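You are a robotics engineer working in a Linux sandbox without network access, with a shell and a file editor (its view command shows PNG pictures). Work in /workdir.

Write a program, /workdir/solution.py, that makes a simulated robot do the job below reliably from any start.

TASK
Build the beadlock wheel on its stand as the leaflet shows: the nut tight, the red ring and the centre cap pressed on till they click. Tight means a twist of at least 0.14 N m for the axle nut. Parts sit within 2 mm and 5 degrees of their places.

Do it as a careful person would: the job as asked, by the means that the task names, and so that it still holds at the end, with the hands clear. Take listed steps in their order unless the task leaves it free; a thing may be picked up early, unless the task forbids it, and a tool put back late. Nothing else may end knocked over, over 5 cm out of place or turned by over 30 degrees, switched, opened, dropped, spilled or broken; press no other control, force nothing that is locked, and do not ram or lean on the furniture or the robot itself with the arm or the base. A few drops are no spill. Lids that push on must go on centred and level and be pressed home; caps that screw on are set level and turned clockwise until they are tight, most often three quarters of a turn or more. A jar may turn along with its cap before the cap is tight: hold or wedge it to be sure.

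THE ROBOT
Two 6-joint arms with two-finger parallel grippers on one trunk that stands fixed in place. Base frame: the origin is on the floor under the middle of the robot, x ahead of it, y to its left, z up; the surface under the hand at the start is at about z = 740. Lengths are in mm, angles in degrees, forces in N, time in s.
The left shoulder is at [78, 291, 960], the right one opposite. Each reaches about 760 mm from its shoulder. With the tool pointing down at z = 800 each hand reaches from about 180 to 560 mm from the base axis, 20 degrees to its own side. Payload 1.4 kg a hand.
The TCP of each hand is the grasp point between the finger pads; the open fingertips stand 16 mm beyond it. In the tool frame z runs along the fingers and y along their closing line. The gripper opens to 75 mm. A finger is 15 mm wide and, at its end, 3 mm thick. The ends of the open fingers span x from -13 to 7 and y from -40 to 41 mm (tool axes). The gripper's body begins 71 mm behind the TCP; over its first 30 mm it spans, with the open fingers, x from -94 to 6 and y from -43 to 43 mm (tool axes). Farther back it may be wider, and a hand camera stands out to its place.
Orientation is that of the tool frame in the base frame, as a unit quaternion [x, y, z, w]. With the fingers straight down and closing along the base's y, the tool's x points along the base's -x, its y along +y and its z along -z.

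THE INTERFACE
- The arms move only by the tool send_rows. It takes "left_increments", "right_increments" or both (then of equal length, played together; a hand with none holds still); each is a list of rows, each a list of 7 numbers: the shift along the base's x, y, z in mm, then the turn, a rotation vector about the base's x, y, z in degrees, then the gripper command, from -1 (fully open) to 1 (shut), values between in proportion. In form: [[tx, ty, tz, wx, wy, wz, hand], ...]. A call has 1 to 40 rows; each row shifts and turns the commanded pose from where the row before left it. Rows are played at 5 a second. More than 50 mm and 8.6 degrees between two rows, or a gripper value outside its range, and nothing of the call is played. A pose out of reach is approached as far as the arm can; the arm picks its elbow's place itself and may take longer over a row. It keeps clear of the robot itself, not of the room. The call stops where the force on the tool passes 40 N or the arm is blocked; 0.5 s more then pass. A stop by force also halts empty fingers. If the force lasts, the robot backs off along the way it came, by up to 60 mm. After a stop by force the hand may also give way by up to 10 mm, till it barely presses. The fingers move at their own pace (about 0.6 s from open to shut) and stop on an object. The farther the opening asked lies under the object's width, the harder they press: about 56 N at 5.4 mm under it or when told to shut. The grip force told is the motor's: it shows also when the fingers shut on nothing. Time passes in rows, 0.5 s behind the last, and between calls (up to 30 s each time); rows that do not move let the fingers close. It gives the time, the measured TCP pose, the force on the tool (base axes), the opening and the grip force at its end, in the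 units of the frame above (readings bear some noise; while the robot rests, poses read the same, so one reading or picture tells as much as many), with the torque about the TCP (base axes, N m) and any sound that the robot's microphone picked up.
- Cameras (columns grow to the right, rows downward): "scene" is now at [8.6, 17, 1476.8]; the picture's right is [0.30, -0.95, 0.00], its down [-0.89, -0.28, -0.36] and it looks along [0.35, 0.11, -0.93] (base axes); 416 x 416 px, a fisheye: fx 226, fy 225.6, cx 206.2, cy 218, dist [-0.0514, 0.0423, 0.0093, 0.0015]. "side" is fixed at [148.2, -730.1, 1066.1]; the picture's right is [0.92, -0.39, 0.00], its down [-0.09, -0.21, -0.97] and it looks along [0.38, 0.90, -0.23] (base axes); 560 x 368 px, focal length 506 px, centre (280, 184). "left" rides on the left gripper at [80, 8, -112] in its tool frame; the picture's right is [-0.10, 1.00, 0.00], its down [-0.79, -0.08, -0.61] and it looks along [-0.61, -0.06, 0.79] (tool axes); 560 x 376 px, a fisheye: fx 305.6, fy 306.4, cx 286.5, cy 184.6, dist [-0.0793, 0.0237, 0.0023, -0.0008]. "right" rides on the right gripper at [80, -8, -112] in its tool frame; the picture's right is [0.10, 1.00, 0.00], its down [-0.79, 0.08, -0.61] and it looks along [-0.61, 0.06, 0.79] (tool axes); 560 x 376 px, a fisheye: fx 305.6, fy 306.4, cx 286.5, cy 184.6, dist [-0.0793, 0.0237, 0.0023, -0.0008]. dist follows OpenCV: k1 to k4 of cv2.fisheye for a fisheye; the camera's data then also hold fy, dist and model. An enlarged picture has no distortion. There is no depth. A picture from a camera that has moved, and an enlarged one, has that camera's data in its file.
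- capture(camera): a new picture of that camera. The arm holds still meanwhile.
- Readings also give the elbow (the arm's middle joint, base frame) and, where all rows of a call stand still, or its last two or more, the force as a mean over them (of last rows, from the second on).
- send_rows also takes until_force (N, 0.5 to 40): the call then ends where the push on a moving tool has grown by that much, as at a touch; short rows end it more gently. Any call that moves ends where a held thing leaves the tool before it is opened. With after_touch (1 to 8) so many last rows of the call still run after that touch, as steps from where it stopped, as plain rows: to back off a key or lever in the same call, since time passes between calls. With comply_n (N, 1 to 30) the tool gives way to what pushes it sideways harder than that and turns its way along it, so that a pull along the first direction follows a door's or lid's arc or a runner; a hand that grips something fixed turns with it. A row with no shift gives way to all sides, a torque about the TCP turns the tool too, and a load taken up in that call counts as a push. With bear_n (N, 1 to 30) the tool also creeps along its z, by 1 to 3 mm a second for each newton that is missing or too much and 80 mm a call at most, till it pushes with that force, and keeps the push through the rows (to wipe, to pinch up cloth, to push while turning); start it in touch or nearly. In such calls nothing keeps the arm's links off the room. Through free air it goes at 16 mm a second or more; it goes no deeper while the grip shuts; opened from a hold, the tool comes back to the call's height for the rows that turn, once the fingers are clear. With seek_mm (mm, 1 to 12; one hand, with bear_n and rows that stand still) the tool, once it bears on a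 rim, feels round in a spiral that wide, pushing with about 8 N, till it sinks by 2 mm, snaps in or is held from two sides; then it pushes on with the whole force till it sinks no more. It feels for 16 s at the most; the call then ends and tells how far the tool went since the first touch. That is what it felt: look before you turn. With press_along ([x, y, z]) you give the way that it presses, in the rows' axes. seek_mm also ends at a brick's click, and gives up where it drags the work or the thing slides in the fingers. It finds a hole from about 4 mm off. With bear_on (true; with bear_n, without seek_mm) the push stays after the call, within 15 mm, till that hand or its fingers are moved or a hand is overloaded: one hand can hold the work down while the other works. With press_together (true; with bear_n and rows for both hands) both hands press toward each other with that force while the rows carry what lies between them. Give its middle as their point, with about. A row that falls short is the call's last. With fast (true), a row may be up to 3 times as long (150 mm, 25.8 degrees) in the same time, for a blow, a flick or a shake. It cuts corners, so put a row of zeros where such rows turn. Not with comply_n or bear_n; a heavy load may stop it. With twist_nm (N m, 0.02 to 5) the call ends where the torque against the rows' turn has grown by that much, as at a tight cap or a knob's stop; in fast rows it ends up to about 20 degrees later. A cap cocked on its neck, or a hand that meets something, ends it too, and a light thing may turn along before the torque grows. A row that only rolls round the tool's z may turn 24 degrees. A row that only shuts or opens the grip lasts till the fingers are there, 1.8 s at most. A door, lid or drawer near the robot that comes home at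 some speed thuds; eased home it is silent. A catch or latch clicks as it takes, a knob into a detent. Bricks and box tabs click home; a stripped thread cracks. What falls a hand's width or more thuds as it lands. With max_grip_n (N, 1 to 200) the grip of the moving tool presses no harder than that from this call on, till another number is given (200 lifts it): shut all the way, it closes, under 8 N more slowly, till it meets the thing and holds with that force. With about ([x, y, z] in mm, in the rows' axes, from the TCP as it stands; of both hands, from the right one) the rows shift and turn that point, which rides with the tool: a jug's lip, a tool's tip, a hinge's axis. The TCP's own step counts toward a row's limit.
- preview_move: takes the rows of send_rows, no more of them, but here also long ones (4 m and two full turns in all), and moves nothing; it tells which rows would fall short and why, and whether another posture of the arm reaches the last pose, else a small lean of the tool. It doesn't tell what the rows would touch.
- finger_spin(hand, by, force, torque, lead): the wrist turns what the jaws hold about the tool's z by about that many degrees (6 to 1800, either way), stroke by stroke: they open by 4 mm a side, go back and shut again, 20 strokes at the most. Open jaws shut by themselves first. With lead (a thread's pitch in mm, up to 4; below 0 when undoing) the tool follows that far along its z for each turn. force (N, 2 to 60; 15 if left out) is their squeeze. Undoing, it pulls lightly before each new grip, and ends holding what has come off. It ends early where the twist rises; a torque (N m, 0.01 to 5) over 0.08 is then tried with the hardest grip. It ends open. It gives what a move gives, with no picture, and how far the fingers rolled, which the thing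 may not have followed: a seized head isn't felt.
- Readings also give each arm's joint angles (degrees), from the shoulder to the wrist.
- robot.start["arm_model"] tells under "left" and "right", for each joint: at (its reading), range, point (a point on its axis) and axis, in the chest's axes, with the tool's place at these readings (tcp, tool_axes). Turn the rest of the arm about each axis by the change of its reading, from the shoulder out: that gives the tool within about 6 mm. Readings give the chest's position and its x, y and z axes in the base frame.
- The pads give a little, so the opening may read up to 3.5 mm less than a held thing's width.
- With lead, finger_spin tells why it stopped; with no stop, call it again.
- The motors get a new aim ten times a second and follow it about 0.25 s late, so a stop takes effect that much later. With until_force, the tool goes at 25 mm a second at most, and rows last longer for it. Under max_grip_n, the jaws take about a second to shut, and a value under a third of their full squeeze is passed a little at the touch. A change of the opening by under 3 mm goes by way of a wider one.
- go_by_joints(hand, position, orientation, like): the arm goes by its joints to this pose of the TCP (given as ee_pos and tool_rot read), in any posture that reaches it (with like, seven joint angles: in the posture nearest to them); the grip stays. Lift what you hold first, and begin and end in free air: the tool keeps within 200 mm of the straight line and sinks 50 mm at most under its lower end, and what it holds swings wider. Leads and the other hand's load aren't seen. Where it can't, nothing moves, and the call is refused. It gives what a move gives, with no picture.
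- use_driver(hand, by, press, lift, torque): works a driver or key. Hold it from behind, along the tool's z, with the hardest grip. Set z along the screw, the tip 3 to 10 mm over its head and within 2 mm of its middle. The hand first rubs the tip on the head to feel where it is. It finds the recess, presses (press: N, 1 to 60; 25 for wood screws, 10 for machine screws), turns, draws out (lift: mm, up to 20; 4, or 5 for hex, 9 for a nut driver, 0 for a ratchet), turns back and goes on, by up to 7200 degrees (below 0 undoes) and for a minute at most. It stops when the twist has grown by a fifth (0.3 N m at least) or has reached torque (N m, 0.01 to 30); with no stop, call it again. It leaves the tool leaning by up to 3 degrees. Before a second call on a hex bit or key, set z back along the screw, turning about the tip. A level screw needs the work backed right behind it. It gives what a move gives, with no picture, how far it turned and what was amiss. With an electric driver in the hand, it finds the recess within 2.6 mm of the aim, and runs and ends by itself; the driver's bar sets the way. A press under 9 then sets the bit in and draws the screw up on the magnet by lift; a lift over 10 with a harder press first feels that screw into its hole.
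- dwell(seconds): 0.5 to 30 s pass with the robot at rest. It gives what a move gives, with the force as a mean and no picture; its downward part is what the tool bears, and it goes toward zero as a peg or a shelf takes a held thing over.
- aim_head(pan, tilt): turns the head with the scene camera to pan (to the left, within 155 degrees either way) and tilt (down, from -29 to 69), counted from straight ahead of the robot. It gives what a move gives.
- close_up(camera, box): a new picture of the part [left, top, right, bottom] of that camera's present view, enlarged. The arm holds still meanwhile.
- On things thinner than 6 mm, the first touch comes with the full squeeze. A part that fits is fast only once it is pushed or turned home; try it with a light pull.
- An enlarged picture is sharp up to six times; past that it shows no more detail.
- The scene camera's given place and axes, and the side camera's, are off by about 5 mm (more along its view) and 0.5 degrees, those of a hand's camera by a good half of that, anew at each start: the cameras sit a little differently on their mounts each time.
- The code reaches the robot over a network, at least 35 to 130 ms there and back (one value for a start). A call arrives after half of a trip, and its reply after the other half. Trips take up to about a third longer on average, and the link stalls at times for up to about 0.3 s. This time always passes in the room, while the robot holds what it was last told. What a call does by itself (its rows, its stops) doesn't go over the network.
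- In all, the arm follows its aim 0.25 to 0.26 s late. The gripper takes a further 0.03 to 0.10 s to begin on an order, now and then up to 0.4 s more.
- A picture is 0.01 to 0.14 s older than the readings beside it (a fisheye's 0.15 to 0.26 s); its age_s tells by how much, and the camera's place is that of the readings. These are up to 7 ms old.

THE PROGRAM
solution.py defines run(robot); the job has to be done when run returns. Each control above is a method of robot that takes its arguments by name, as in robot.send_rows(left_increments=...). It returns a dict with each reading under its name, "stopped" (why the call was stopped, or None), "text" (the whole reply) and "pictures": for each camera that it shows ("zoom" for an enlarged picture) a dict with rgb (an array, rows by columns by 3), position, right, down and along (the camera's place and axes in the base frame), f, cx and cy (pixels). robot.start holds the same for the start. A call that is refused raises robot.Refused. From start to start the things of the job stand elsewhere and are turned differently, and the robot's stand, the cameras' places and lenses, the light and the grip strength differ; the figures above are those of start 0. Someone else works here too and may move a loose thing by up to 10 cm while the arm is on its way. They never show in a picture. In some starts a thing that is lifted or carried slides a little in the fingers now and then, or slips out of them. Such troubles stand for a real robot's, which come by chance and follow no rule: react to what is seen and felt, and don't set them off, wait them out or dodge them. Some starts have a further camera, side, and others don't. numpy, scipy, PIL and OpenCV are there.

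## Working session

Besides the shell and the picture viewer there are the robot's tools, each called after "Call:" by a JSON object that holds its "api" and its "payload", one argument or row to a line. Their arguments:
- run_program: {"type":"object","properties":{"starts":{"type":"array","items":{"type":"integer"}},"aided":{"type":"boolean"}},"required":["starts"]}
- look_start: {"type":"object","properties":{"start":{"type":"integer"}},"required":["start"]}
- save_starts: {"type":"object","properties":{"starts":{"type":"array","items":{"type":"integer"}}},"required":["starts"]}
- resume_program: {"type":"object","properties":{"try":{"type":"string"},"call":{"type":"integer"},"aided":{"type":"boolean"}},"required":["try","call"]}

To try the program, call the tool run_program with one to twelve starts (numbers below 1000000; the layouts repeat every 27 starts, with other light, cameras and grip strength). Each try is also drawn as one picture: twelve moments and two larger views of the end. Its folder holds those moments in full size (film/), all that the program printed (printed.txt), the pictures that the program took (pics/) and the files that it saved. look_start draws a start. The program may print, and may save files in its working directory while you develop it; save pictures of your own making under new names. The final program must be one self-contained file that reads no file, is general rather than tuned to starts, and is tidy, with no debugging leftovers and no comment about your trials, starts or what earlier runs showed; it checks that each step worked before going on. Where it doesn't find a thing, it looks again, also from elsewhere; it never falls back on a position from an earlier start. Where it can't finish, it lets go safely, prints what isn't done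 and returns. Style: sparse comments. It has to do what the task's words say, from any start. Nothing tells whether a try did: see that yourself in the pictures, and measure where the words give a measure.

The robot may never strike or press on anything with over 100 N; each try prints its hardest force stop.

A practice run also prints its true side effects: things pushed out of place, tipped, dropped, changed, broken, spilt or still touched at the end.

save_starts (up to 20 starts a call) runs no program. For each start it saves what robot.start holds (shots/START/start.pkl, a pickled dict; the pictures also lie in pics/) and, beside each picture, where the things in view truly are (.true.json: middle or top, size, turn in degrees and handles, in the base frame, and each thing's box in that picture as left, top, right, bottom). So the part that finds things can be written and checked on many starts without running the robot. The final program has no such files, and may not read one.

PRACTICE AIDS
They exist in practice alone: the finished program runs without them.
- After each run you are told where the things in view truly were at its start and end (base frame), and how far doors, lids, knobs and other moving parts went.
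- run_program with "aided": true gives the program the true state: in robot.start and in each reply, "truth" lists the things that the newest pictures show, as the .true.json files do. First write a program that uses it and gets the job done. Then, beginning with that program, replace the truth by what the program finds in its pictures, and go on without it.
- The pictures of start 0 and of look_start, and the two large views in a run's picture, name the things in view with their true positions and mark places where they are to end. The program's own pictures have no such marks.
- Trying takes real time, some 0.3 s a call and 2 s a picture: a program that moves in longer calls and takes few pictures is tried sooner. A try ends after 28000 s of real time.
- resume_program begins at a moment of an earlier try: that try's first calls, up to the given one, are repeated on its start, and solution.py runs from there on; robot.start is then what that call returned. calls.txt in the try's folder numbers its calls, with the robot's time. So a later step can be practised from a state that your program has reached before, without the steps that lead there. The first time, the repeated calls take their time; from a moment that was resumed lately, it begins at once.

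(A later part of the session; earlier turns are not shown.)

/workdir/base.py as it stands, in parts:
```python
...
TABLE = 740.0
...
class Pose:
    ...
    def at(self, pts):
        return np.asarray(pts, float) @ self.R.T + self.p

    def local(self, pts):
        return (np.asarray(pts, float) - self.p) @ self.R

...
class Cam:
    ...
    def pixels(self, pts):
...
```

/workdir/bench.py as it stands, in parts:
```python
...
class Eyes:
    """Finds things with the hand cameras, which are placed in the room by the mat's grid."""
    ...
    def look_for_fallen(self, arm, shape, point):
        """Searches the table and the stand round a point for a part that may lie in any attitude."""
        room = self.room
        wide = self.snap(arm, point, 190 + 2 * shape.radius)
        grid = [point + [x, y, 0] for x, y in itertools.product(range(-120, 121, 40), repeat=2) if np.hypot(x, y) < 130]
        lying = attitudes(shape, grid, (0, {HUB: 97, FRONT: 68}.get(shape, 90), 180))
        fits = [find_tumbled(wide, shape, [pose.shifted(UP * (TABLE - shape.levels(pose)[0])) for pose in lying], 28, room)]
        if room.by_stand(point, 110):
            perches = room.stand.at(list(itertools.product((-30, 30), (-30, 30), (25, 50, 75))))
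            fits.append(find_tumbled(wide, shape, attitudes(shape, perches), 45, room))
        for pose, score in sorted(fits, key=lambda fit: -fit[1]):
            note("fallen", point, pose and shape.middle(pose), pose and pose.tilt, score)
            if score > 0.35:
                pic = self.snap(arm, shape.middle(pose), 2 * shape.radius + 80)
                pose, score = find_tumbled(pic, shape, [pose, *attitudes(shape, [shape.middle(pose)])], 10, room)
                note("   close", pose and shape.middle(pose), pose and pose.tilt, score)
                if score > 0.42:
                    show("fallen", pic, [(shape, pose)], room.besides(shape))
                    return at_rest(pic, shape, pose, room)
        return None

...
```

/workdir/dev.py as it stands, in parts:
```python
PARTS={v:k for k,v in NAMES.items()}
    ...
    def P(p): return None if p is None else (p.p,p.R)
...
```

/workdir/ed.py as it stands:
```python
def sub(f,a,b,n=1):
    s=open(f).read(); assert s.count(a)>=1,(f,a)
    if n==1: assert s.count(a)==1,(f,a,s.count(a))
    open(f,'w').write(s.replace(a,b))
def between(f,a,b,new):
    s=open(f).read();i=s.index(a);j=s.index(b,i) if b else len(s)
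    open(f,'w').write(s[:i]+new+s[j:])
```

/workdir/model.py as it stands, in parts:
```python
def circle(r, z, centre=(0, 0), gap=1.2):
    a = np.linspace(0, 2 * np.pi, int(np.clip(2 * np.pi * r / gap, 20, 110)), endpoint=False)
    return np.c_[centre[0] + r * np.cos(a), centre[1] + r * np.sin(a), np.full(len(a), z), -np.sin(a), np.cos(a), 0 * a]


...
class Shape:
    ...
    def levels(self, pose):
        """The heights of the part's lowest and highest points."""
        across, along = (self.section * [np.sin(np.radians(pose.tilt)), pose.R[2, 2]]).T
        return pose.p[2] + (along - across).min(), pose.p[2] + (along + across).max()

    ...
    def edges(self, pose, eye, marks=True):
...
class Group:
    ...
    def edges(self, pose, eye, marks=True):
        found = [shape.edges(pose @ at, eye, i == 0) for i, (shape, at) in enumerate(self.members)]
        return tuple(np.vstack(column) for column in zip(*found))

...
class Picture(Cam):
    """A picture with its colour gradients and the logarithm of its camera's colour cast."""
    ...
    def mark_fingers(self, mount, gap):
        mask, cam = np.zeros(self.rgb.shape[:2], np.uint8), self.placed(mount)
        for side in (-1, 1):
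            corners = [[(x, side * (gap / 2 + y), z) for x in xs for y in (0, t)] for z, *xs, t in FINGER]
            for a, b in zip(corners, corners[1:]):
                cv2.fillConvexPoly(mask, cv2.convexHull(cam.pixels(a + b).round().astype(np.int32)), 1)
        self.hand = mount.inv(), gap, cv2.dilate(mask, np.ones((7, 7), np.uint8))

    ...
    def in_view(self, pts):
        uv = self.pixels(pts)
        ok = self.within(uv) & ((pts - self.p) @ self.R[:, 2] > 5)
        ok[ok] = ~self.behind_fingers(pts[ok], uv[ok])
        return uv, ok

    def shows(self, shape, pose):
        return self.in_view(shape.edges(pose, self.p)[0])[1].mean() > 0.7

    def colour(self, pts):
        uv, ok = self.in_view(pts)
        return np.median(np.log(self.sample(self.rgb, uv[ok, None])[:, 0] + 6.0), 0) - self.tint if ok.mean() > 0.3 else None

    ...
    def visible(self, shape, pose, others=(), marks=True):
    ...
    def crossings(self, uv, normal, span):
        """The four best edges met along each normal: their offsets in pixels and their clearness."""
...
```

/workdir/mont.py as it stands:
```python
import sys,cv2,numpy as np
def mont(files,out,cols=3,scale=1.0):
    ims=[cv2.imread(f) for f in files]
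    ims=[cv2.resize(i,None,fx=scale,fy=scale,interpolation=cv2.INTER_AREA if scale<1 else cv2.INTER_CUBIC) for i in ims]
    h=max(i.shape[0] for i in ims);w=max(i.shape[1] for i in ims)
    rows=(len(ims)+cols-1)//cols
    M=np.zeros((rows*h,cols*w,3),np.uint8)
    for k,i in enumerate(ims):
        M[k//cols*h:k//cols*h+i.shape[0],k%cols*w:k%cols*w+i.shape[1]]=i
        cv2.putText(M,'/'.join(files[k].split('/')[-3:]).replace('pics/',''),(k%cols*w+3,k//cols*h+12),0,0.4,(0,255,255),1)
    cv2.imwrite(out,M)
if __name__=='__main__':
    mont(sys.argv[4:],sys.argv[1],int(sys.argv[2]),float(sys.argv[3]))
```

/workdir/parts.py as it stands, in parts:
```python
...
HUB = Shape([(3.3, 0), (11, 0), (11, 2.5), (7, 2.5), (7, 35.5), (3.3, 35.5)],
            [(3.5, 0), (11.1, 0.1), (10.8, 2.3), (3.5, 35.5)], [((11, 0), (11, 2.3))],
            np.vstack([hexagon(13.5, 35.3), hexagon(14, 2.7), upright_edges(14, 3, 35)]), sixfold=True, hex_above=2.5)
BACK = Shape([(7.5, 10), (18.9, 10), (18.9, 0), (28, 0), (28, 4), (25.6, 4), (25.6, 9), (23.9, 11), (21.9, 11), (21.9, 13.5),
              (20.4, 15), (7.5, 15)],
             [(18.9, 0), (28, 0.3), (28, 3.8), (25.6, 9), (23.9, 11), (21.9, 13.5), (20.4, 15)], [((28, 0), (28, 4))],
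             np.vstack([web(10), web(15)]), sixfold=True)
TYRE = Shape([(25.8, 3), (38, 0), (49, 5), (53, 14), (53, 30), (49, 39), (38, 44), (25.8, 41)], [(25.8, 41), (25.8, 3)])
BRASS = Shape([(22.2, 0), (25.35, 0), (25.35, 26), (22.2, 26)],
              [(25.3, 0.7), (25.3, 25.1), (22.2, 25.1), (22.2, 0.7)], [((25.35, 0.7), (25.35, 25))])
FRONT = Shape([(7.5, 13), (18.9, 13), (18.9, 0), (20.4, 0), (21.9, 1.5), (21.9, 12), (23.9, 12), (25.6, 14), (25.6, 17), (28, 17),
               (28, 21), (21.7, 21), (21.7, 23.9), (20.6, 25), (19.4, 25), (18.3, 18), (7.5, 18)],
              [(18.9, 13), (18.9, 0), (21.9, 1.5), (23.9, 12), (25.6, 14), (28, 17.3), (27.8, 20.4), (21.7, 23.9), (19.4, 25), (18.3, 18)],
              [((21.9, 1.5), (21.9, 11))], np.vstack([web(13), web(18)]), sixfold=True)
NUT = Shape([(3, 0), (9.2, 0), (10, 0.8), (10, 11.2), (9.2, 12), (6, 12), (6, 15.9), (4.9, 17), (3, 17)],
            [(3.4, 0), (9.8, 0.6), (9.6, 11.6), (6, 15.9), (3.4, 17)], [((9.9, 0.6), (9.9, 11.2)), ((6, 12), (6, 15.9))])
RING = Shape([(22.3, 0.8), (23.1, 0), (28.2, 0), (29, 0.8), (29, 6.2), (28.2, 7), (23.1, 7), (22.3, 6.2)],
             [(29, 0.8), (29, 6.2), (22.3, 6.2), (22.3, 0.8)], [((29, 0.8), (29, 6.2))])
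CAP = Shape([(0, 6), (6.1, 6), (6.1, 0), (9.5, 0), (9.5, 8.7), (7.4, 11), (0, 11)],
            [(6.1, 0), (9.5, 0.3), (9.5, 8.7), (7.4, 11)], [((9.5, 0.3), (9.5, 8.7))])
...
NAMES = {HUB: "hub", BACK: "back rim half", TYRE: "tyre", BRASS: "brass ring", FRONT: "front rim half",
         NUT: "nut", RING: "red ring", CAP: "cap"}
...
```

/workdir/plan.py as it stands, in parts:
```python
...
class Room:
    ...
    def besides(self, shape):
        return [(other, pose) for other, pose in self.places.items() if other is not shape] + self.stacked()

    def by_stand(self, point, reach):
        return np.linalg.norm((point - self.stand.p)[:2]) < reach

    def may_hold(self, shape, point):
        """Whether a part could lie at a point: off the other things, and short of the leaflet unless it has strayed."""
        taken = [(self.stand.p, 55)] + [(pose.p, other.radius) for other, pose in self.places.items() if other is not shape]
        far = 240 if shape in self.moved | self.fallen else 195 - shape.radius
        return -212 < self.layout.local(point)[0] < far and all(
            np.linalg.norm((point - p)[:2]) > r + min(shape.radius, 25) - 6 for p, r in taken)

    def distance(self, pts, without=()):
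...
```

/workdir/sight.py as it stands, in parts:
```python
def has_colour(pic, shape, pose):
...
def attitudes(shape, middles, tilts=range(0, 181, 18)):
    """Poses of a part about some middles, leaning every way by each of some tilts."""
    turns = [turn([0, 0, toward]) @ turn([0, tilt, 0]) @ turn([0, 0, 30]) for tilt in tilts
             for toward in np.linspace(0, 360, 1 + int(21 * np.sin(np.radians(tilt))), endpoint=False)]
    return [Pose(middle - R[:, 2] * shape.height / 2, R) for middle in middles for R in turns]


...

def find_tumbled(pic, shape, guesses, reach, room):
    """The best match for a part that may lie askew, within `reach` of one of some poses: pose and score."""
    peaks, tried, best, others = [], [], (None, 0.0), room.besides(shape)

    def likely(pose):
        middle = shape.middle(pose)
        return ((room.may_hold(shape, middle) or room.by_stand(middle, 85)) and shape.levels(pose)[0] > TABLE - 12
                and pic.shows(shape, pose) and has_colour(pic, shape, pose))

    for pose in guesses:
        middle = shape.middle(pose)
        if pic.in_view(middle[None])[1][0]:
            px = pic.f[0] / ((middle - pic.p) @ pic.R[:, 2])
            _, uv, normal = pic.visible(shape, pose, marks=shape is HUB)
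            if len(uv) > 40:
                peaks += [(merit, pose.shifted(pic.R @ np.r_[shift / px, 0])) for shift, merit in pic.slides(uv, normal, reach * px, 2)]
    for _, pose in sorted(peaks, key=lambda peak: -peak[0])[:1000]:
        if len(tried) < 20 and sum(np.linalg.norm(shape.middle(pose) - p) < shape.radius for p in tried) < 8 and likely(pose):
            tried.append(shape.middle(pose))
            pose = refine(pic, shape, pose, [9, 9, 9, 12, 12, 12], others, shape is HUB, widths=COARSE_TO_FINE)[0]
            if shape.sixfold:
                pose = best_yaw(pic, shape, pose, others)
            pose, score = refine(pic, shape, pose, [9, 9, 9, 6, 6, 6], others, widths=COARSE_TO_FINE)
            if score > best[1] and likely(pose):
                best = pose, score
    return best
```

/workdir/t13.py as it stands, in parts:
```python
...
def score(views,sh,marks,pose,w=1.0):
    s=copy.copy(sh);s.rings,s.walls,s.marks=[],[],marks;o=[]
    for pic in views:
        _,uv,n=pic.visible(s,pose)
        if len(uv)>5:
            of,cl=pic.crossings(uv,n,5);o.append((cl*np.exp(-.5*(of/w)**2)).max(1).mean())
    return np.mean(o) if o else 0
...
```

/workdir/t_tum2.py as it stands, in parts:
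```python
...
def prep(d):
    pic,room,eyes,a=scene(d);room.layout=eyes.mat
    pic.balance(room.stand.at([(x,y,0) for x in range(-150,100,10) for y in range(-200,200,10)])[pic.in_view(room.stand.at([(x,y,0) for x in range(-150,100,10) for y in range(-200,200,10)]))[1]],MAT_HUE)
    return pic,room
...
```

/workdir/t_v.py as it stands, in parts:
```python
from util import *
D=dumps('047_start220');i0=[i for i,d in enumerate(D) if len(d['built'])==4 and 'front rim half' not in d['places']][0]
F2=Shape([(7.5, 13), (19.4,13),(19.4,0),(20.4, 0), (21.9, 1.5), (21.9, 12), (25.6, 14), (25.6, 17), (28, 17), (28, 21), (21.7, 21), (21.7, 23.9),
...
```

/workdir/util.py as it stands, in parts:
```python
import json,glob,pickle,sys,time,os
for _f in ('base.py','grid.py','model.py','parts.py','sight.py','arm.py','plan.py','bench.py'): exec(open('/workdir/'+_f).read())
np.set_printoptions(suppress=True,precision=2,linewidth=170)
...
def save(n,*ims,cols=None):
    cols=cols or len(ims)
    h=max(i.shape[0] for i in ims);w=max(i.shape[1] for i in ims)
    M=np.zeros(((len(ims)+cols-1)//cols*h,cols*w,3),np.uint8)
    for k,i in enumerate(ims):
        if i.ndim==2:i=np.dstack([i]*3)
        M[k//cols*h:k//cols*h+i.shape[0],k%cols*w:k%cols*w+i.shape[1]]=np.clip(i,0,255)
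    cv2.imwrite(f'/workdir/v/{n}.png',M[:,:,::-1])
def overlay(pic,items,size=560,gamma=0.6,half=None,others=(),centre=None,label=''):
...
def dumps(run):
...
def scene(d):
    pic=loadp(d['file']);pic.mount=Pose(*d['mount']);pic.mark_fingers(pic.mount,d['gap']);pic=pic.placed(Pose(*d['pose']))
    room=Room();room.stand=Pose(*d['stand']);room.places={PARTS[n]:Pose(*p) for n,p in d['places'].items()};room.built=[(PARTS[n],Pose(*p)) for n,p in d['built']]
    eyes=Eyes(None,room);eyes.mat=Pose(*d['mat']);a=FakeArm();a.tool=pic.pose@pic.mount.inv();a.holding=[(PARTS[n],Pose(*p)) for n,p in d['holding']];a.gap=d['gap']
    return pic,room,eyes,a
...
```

View /workdir/v/c.png

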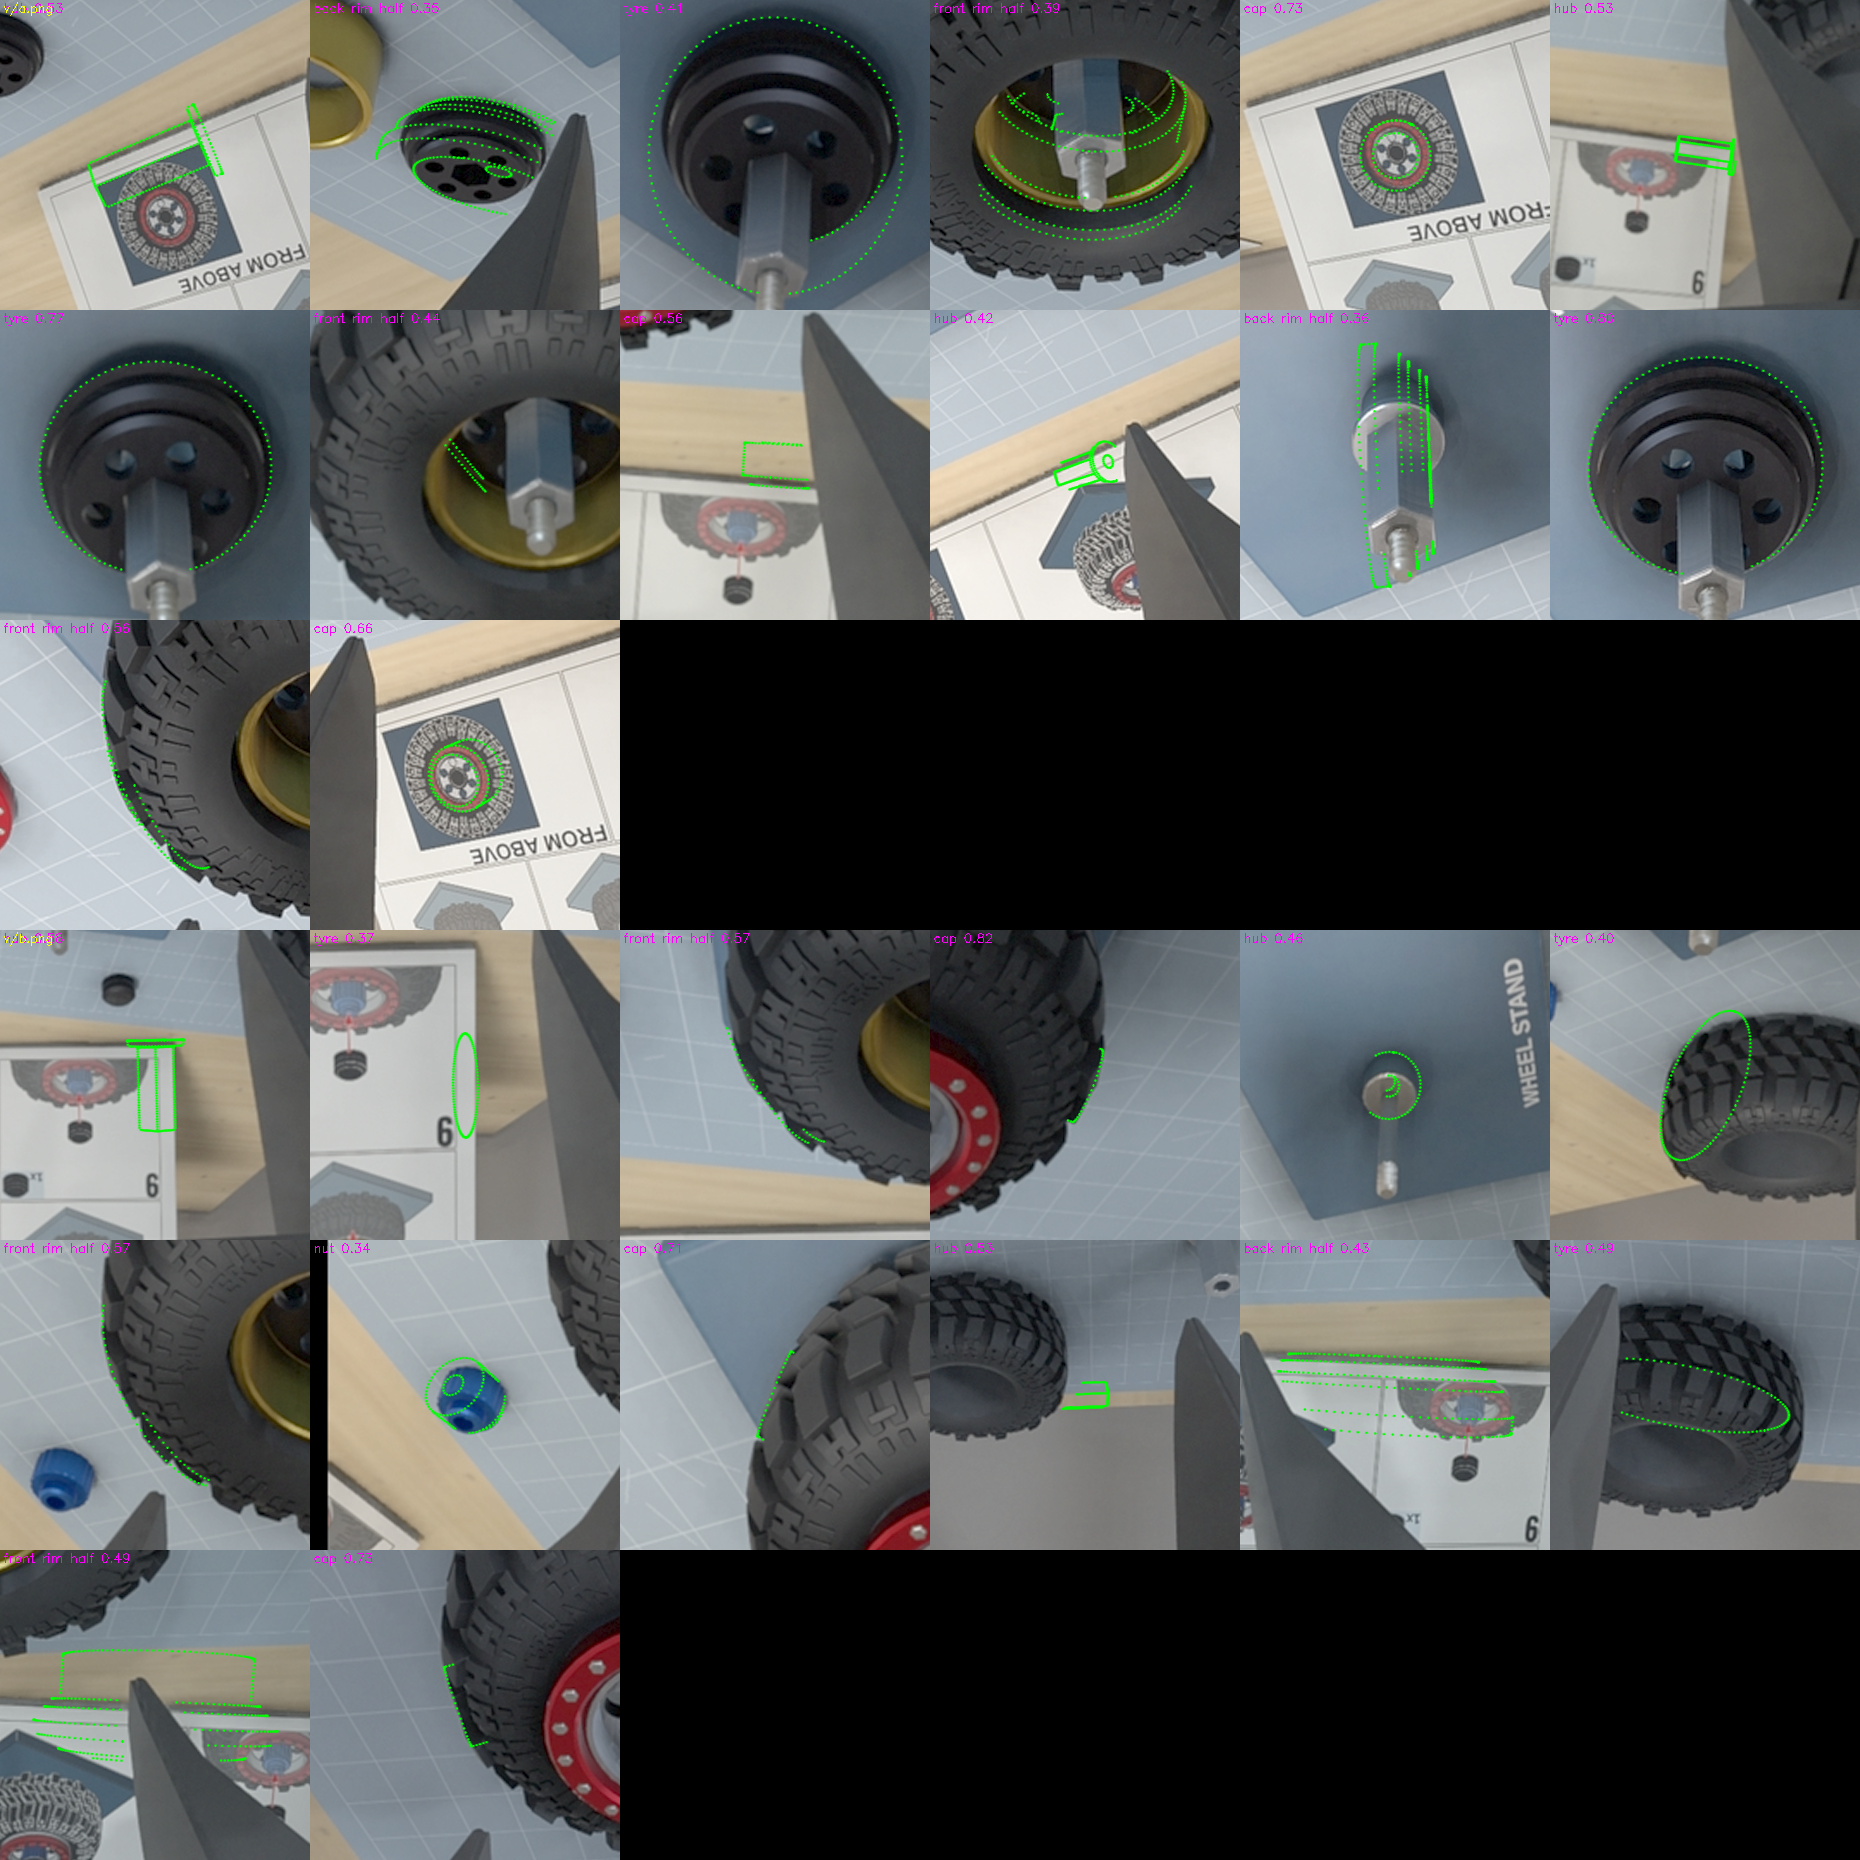

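```bash
cd /workdir && python3 - <<'E'
from ed import *
between('sight.py','def find_tumbled','    for pose in guesses:','''def could_lie(pic, shape, pose, room):
    """Whether a pose is in a free place, borne by something, mostly in sight and of the part's colour."""
    middle, lowest = shape.middle(pose), shape.levels(pose)[0] - TABLE
    if room.by_stand(middle, 85):
        borne = lowest > -10 and min(lowest, room.distance(shape.edges(pose, pic.p)[0]).min()) < 10
    else:
        borne = abs(lowest) < 20 and room.may_hold(shape, middle)
    return (borne and pic.shows(shape, pose) and has_colour(pic, shape, pose)
            and len(pic.visible(shape, pose, room.besides(shape))[0]) > 0.65 * len(pic.visible(shape, pose)[0]))


def find_tumbled(pic, shape, guesses, reach, room):
    """The best match for a part that may lie askew, within `reach` of one of some poses: pose and score."""
    peaks, tried, best, others = [], [], (None, 0.0), room.besides(shape)
''')
sub('sight.py','likely(pose)','could_lie(pic, shape, pose, room)',2)
sub('sight.py','''        if len(tried) < 20 and sum(np.linalg.norm(shape.middle(pose) - p) < shape.radius for p in tried) < 8 and could_lie''','''        alike = sum(np.linalg.norm(shape.middle(pose) - middle) < shape.radius for middle in tried)
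        if len(tried) < 20 and alike < 8 and could_lie''')
sub('plan.py','shape in self.moved | self.fallen','shape in self.moved')
E
cat > t_tum4.py <<'E'
from t_tum2 import *
import util
ims=[];LOG=[]
util.note=lambda *a: LOG.append(a)
def eyes_for(pic,room):
    e=Eyes(None,room);first=[1]
    def snap(arm,point,size):
        if first: first.pop();return pic
        h=size/2*pic.f[0]/np.linalg.norm(point-pic.p);n=len(pic.rgb);k=n/2/h;c=pic.pixels(point);M=np.array([[k,0,n/2-k*c[0]],[0,k,n/2-k*c[1]]])
        p=Picture(dict(rgb=cv2.warpAffine(pic.rgb,M,(n,n),flags=cv2.INTER_CUBIC,borderMode=cv2.BORDER_REPLICATE),position=pic.p,right=pic.R[:,0],down=pic.R[:,1],along=pic.R[:,2],f=pic.f[0]*k,cx=pic.c[0]*k+M[0,2],cy=pic.c[1]*k+M[1,2]),pic.tint)
        p.mount=pic.mount;p.mark_fingers(p.mount,pic.hand[1]);return p
    e.snap=snap;return e
def go(pic,room,sh,point,label):
    LOG.clear();t=time.time();P=eyes_for(pic,room).look_for_fallen(None,sh,point)
    print(label,NAMES[sh],[(a[0].strip()[0],round(a[-1],2)) for a in LOG],P and (room.stand.local(sh.middle(P)).round().tolist(),round(P.tilt)),round(time.time()-t),flush=True)
    if P: ims.append(overlay(pic,[(sh,P)],size=310,half=90,others=room.besides(sh),label='%s %.2f'%(NAMES[sh],LOG[-1][-1])))
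    return P
if __name__=='__main__':
  k=int(sys.argv[1])
  for run in [['047_start219','047_start222','047_start226'],['047_start221','047_start224','047_start230']][k]:
    D=dumps(run)
    for n,st in enumerate(NAMES):
        if st in(TYRE,BRASS,RING,NUT): continue
        C=[]
        for d in D:
            if len(d['built'])==n and not d['holding'] and d['f']<1000 and d['mat'] and NAMES[st] in d['places']:
                pic,room,_,_=scene(d)
                C.append((pic.in_view(room.stand.at(circle(50,50)[:,:3]))[1].mean(),d))
        for v,d in sorted(C,key=lambda c:-c[0])[:2]:
            pic,room=prep(d)
            room.places[copy.copy(st)]=room.places.pop(st)
            go(pic,room,st,room.stand.p,run)
  save('ab'[k],*(ims or [np.zeros((9,9,3))]),cols=6)
E
(OMP_NUM_THREADS=1 python3 t_tum4.py 0 > o0.txt 2>&1 & OMP_NUM_THREADS=1 python3 t_tum4.py 1 > o1.txt 2>&1; wait); cat o0.txt o1.txt | sort -k2,2 | cut -c10-; python3 mont.py v/c.png 1 1 v/a.png v/b.png
```

```text
219 back rim half [('f', 0.13), ('f', 0.0)] None 5
219 back rim half [('f', 0.22), ('f', 0.17)] None 16
221 back rim half [('f', 0.2), ('f', 0.13)] None 16
221 back rim half [('f', 0.35), ('c', 0.25), ('f', 0.27)] None 13
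222 back rim half [('f', 0.19), ('f', 0.15)] None 15
222 back rim half [('f', 0.4), ('c', 0.16), ('f', 0.24)] None 17
224 back rim half [('f', 0.2), ('f', 0.2)] None 16
224 back rim half [('f', 0.31), ('f', 0.24)] None 12
226 back rim half [('f', 0.22), ('f', 0.17)] None 16
226 back rim half [('f', 0.73), ('c', 0.47)] ([-22.0, -18.0, 34.0], 11) 13
230 back rim half [('f', 0.15), ('f', 0.15)] None 17
230 back rim half [('f', 0.35), ('f', 0.24)] None 10
219 cap [('f', 0.47), ('c', 0.41), ('f', 0.0)] None 7
219 cap [('f', 0.72), ('c', 0.29), ('f', 0.57), ('c', 0.41)] None 6
221 cap [('f', 0.48), ('c', 0.26), ('f', 0.34)] None 4
221 cap [('f', 0.6), ('c', 0.4), ('f', 0.43), ('c', 0.32)] None 9
222 cap [('f', 0.48), ('c', 0.32), ('f', 0.3)] None 8
222 cap [('f', 0.56), ('c', 0.34), ('f', 0.0)] None 6
224 cap [('f', 0.51), ('c', 0.36), ('f', 0.32)] None 12
224 cap [('f', 0.6), ('c', 0.36), ('f', 0.42), ('c', 0.25)] None 4
226 cap [('f', 0.46), ('c', 0.44)] ([-26.0, -31.0, 61.0], 130) 8
226 cap [('f', 0.6), ('c', 0.32), ('f', 0.32)] None 5
230 cap [('f', 0.49), ('c', 0.35), ('f', 0.34)] None 11
230 cap [('f', 0.53), ('c', 0.23), ('f', 0.37), ('c', 0.29)] None 7
219 front rim half [('f', 0.35), ('c', 0.28), ('f', 0.27)] None 22
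219 front rim half [('f', 0.37), ('c', 0.22), ('f', 0.24)] None 18
221 front rim half [('f', 0.36), ('c', 0.18), ('f', 0.33)] None 15
221 front rim half [('f', 0.49), ('c', 0.43)] ([38.0, -28.0, 83.0], 29) 21
222 front rim half [('f', 0.21), ('f', 0.0)] None 3
222 front rim half [('f', 0.3), ('f', 0.26)] None 24
224 front rim half [('f', 0.38), ('c', 0.31), ('f', 0.21)] None 27
224 front rim half [('f', 0.39), ('c', 0.3), ('f', 0.21)] None 21
226 front rim half [('f', 0.0), ('f', 0.0)] None 0
226 front rim half [('f', 0.33), ('f', 0.33)] None 23
230 front rim half [('f', 0.37), ('c', 0.2), ('f', 0.29)] None 20
230 front rim half [('f', 0.49), ('c', 0.0), ('f', 0.32)] None 20
219 hub [('f', 0.45), ('c', 0.3), ('f', 0.38), ('c', 0.18)] None 15
219 hub [('f', 0.53), ('c', 0.43)] ([5.0, 82.0, 11.0], 91) 13
221 hub [('f', 0.47), ('c', 0.2), ('f', 0.47), ('c', 0.21)] None 16
221 hub [('f', 0.53), ('c', 0.15), ('f', 0.47), ('c', 0.22)] None 15
222 hub [('f', 0.43), ('c', 0.21), ('f', 0.34)] None 13
222 hub [('f', 0.46), ('c', 0.25), ('f', 0.36), ('c', 0.17)] None 15
224 hub [('f', 0.44), ('c', 0.08), ('f', 0.43), ('c', 0.24)] None 15
224 hub [('f', 0.46), ('c', 0.18), ('f', 0.37), ('c', 0.2)] None 15
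226 hub [('f', 0.52), ('c', 0.41), ('f', 0.39), ('c', 0.17)] None 17
226 hub [('f', 0.56), ('c', 0.26), ('f', 0.55), ('c', 0.31)] None 19
230 hub [('f', 0.43), ('c', 0.24), ('f', 0.29)] None 12
230 hub [('f', 0.43), ('c', 0.3), ('f', 0.32)] None 14
```

View /workdir/v/c.png

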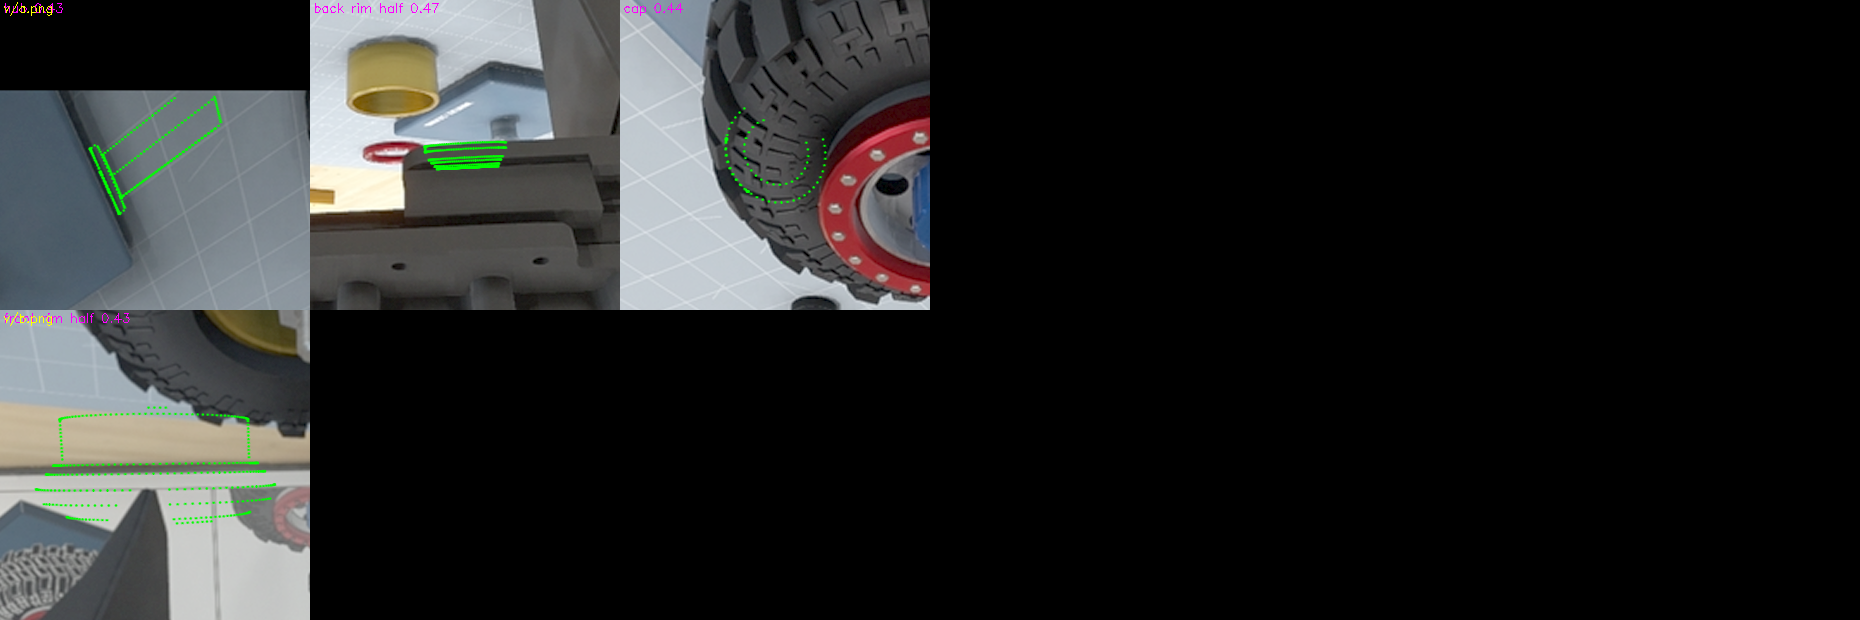

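```bash
cd /workdir && python3 - <<'E'
from ed import *
sub('bench.py','if score > 0.42:','if score > (0.36 if shape in (BRASS, NUT, RING) else 0.47):')
E
cat > t_tum5.py <<'E'
from t_tum4 import *
import t_tum4
k=int(sys.argv[1])
run,sh=[('047_start220',FRONT),('046_start143',BRASS)][k]
D=dumps(run);n=list(NAMES).index(sh);last=None;cnt=0
for i,d in enumerate(D):
    if len(d['built'])==n and not d['holding'] and NAMES[sh] not in d['places'] and d['gap']>72 and d['f']<1300:
        if last is not None and np.abs(last-d['q']).max()<1: continue
        pic,room=prep(d)
        p=np.array([442,-219,740.]) if k==0 else room.stand.p
        if pic.in_view(p+circle(30,50*k+10)[:,:3])[1].mean()<.8: continue
        last=d['q'];go(pic,room,sh,p,'%s %d'%(run,i));cnt+=1
        if cnt>5: break
save('ab'[k],*(t_tum4.ims or [np.zeros((9,9,3))]),cols=6)
for c in cases[k::4]:
    pic,room=prep(c['wide']);m=np.array(c['truth']['centre'])
    go(pic,room,PARTS[c['name']],np.r_[m[:2]+[30,-20],740],'%s %d'%(c['run'][-3:],c['truth']['tilt']))
E
(OMP_NUM_THREADS=1 python3 t_tum5.py 0 > o0.txt 2>&1 & OMP_NUM_THREADS=1 python3 t_tum5.py 1 > o1.txt 2>&1; wait); cat o0.txt o1.txt; python3 mont.py v/c.png 1 1 v/a.png v/b.png
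```

```text
047_start220 76 front rim half [('f', 0.52), ('c', 0.26)] None 11
047_start220 85 front rim half [('f', 0.57), ('c', 0.27)] None 12
047_start220 117 front rim half [('f', 0.42), ('c', 0.16)] None 11
047_start220 122 front rim half [('f', 0.39), ('c', 0.11)] None 10
047_start220 124 front rim half [('f', 0.4), ('c', 0.14)] None 11
047_start220 130 front rim half [('f', 0.4), ('c', 0.15)] None 11
219 97 hub [('f', 0.66), ('c', 0.51)] ([-103.0, -48.0, 10.0], 95) 14
219 180 back rim half [('f', 0.63), ('c', 0.44)] None 8
219 90 brass ring [('f', 0.69), ('c', 0.49)] ([-56.0, -176.0, 25.0], 90) 3
219 90 nut [('f', 0.53), ('c', 0.39)] ([-99.0, -123.0, 10.0], 158) 2
219 180 red ring [('f', 0.67), ('c', 0.76)] ([-166.0, 148.0, 4.0], 180) 2
219 90 cap [('f', 0.62), ('c', 0.61)] ([-126.0, 52.0, 10.0], 90) 1
230 180 back rim half [('f', 0.62), ('c', 0.47), ('f', 0.57), ('c', 0.41)] None 12
230 90 brass ring [('f', 0.65), ('c', 0.54)] ([52.0, -146.0, 26.0], 89) 3
230 0 front rim half [('f', 0.71), ('c', 0.66)] ([-98.0, -203.0, 13.0], 0) 5
230 90 red ring [('f', 0.81), ('c', 0.66)] ([-149.0, 26.0, 29.0], 90) 4
230 180 cap [('f', 0.83), ('c', 0.67)] ([-160.0, 165.0, 5.0], 180) 1
223 97 hub [('f', 0.7), ('c', 0.54)] ([26.0, -145.0, 10.0], 101) 4
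223 90 brass ring [('f', 0.66), ('c', 0.58)] ([-126.0, 22.0, 25.0], 90) 6
223 0 front rim half [('f', 0.66), ('c', 0.55)] ([-86.0, -93.0, 13.0], 0) 10
223 90 nut [('f', 0.57), ('c', 0.47)] ([-125.0, 104.0, 10.0], 87) 2
223 90 cap [('f', 0.69), ('c', 0.54)] ([-100.0, 177.0, 10.0], 93) 2
046_start143 89 brass ring [('f', 0.75), ('c', 0.69)] ([2.0, -4.0, 71.0], 36) 17
219 97 hub [('f', 0.57), ('c', 0.55)] ([-101.0, -48.0, 10.0], 98) 16
219 180 back rim half [('f', 0.62), ('c', 0.4)] None 9
219 0 front rim half [('f', 0.69), ('c', 0.72)] ([-68.0, 85.0, 13.0], 0) 18
219 90 nut [('f', 0.5), ('c', 0.37)] ([-100.0, -123.0, 10.0], 101) 3
219 180 red ring [('f', 0.82), ('c', 0.69)] ([-166.0, 148.0, 4.0], 180) 5
230 97 hub [('f', 0.7), ('c', 0.51)] ([-78.0, 122.0, 10.0], 94) 8
230 180 back rim half [('f', 0.65), ('c', 0.47)] ([-126.0, -24.0, 8.0], 180) 16
230 90 brass ring [('f', 0.65), ('c', 0.51)] ([53.0, -146.0, 26.0], 89) 3
230 90 nut [('f', 0.47), ('c', 0.41)] ([-79.0, -104.0, 10.0], 90) 4
230 90 red ring [('f', 0.84), ('c', 0.72)] ([-149.0, 26.0, 29.0], 90) 3
230 180 cap [('f', 0.88), ('c', 0.66)] ([-160.0, 165.0, 5.0], 180) 1
223 180 back rim half [('f', 0.59), ('c', 0.45)] None 5
223 90 brass ring [('f', 0.75), ('c', 0.71)] ([-126.0, 22.0, 25.0], 90) 3
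223 0 front rim half [('f', 0.51), ('c', 0.36), ('f', 0.22)] None 9
223 180 red ring [('f', 0.78), ('c', 0.65)] ([-24.0, -190.0, 4.0], 180) 2
223 90 cap [('f', 0.7), ('c', 0.66)] ([-100.0, 177.0, 10.0], 90) 2
```

View /workdir/v/c.png

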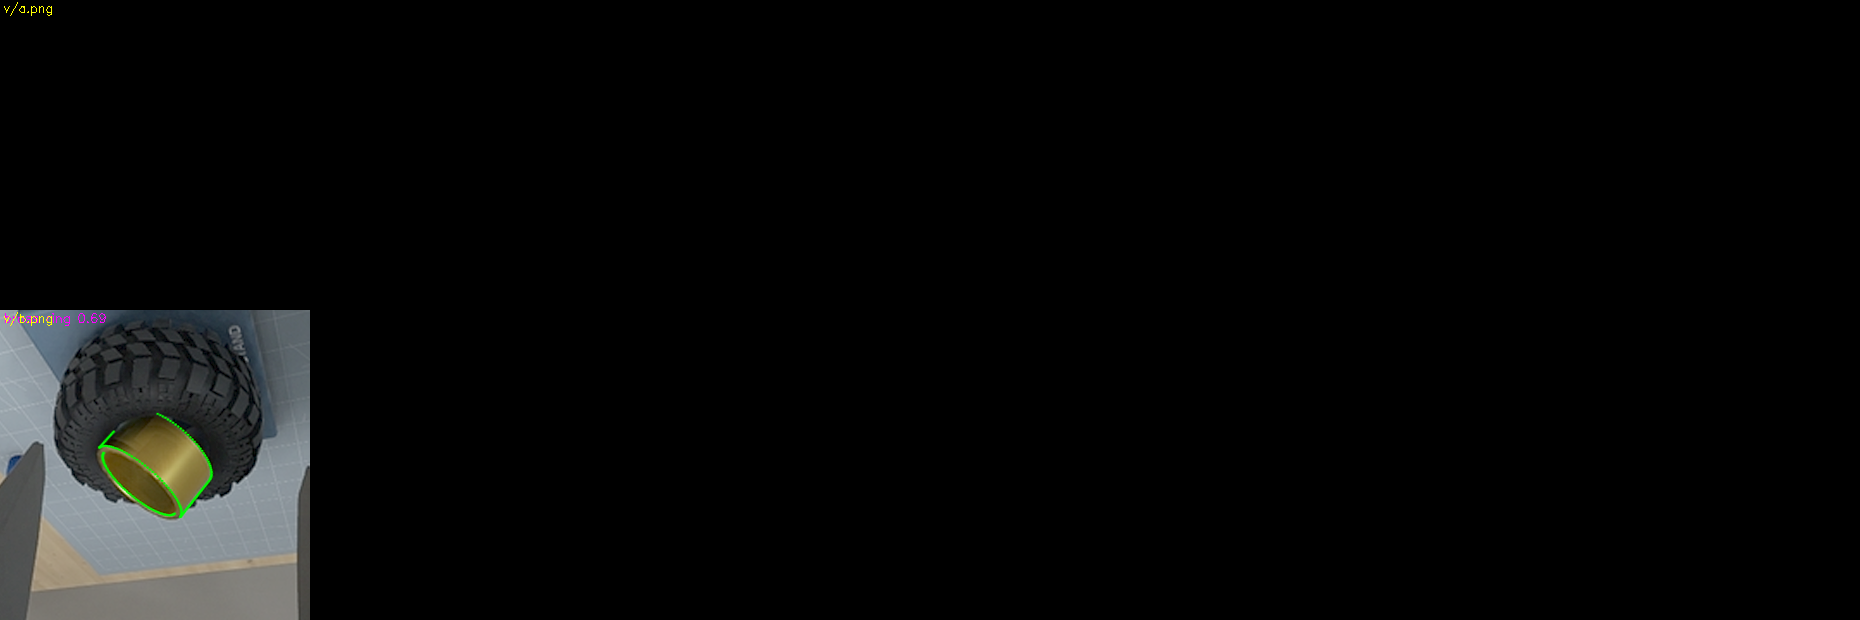

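```bash
cd /workdir && cat > t_tum6.py <<'E'
from t_tum4 import *
k=int(sys.argv[1]);ims=[]
if k==0:
    D=dumps('047_start220');rings=[(18.9,13),(18.9,0),(20.4,0),(21.9,1.5),(21.9,12),(23.9,12),(25.6,14),(25.6,17),(28,17.3),(27.8,20.4),(21.7,23.9)];print(rings)
    for i,d in enumerate(D):
        if i>70 and not d['holding'] and d['f']>=1000:
            pic,room=prep(d);p=np.array([442,-219,752.])
            if pic.in_view(p+circle(30,0)[:,:3])[1].mean()<.8: continue
            P,s=find_tumbled(pic,FRONT,attitudes(FRONT,[p]),25,room)
            if not P: print(i,None);continue
            per=[]
            for r in rings+[None]:
                o=copy.copy(FRONT);o.rings=[r]*(r is not None);o.walls=[]
                _,uv,n=pic.visible(o,P,marks=r is None)
                if len(uv)<5: per.append(None);continue
                of,cl=pic.crossings(uv,n,4);per.append((len(uv),round(float((cl*np.exp(-.5*of**2)).max(1).mean()),2)))
            print(i,round(d['f']),round(s,2),round(P.tilt),round(FRONT.levels(P)[0]),per)
            ims.append(overlay(pic,[(FRONT,P)],size=460,label='%.2f'%s))
            if len(ims)>7: break
    save('a',*ims[::2],cols=4)
else:
  for run in ['047_start219','047_start222','047_start226','047_start221','047_start224','047_start230']:
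    D=dumps(run);out=[]
    for sh,n in((HUB,0),(BACK,1),(FRONT,4),(CAP,7)):
        C=[d for d in D if len(d['built'])==n-1 and not d['holding']] if n else [d for d in D if not d['built'] and d['holding']]
        pic,room=prep(C[-1]);nxt=[d for d in D if len(d['built'])==n][0];room.built=scene(nxt)[1].built
        if sh in room.places: room.places[copy.copy(sh)]=room.places.pop(sh)
        if n==0: continue
        P,s=find_tumbled(pic,sh,attitudes(sh,room.stand.at(list(itertools.product((-30, 30), (-30, 30), (25, 50, 75))))),25,room)
        out.append((NAMES[sh],round(s,2),P and room.stand.local(sh.middle(P)).round().tolist()))
    print(run,out,flush=True)
E
(OMP_NUM_THREADS=1 python3 t_tum6.py 0 > o0.txt 2>&1 & OMP_NUM_THREADS=1 python3 t_tum6.py 1 > o1.txt 2>&1; wait); cat o0.txt o1.txt
```

```text
<string>:148: RuntimeWarning: Mean of empty slice.
numpy/_core/_methods.py:144: RuntimeWarning: invalid value encountered in scalar divide
  ret = ret.dtype.type(ret / rcount)
[(18.9, 13), (18.9, 0), (20.4, 0), (21.9, 1.5), (21.9, 12), (23.9, 12), (25.6, 14), (25.6, 17), (28, 17.3), (27.8, 20.4), (21.7, 23.9)]
79 1414 0.63 179 741 [(47, 0.78), (98, 0.69), (106, 0.76), (110, 0.41), (50, 0.27), (65, 0.53), (72, 0.39), (52, 0.5), (78, 0.75), (29, 0.38), None, (198, 0.77)]
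82 1414 0.62 179 741 [(47, 0.79), (98, 0.68), (106, 0.75), (110, 0.42), (50, 0.26), (65, 0.52), (72, 0.4), (52, 0.53), (78, 0.75), (29, 0.38), None, (198, 0.77)]
87 1618 0.58 180 740 [(46, 0.4), (98, 0.52), (106, 0.58), (110, 0.83), (50, 0.23), (65, 0.35), (71, 0.57), (52, 0.63), (77, 0.66), (32, 0.16), None, (189, 0.64)]
89 1618 0.58 180 740 [(46, 0.41), (98, 0.5), (106, 0.58), (110, 0.83), (50, 0.22), (65, 0.36), (71, 0.56), (52, 0.66), (77, 0.66), (32, 0.16), None, (189, 0.63)]
91 1621 0.58 180 740 [(46, 0.4), (98, 0.51), (106, 0.59), (110, 0.82), (50, 0.19), (65, 0.36), (71, 0.57), (52, 0.66), (77, 0.66), (32, 0.15), None, (189, 0.63)]
182 1348 0.43 179 740 [(33, 0.24), (98, 0.81), (106, 0.31), (81, 0.44), (53, 0.25), (67, 0.19), (72, 0.35), (55, 0.27), (73, 0.45), (42, 0.06), None, (77, 0.61)]
185 1348 0.44 179 740 [(33, 0.21), (98, 0.82), (106, 0.31), (81, 0.44), (53, 0.26), (67, 0.19), (72, 0.36), (55, 0.27), (73, 0.44), (42, 0.06), None, (77, 0.6)]
218 1360 0.43 179 740 [(33, 0.24), (98, 0.82), (106, 0.3), (81, 0.43), (53, 0.24), (67, 0.18), (72, 0.36), (55, 0.28), (73, 0.42), (42, 0.06), None, (77, 0.6)]
047_start219 [('back rim half', 0.12, [-17.0, -40.0, 92.0]), ('front rim half', 0.38, [38.0, 17.0, 92.0]), ('cap', 0.4, [-29.0, -24.0, 62.0])]
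047_start222 [('back rim half', 0.09, [28.0, 25.0, 23.0]), ('front rim half', 0.22, [16.0, -24.0, 54.0]), ('cap', 0.45, [28.0, -32.0, 60.0])]
047_start226 [('back rim half', 0.19, [-20.0, 14.0, 91.0]), ('front rim half', 0.22, [-5.0, 46.0, 45.0]), ('cap', 0.42, [-33.0, 33.0, 57.0])]
047_start221 [('back rim half', 0.13, [-26.0, -9.0, 37.0]), ('front rim half', 0.46, [36.0, -29.0, 83.0]), ('cap', 0.65, [37.0, 24.0, 82.0])]
047_start224 [('back rim half', 0.18, [-25.0, -16.0, 88.0]), ('front rim half', 0.2, [6.0, -35.0, 68.0]), ('cap', 0.33, [26.0, -23.0, 74.0])]
047_start230 [('back rim half', 0.17, [38.0, 23.0, 74.0]), ('front rim half', 0.41, [40.0, 11.0, 81.0]), ('cap', 0.37, [6.0, -26.0, 70.0])]
```

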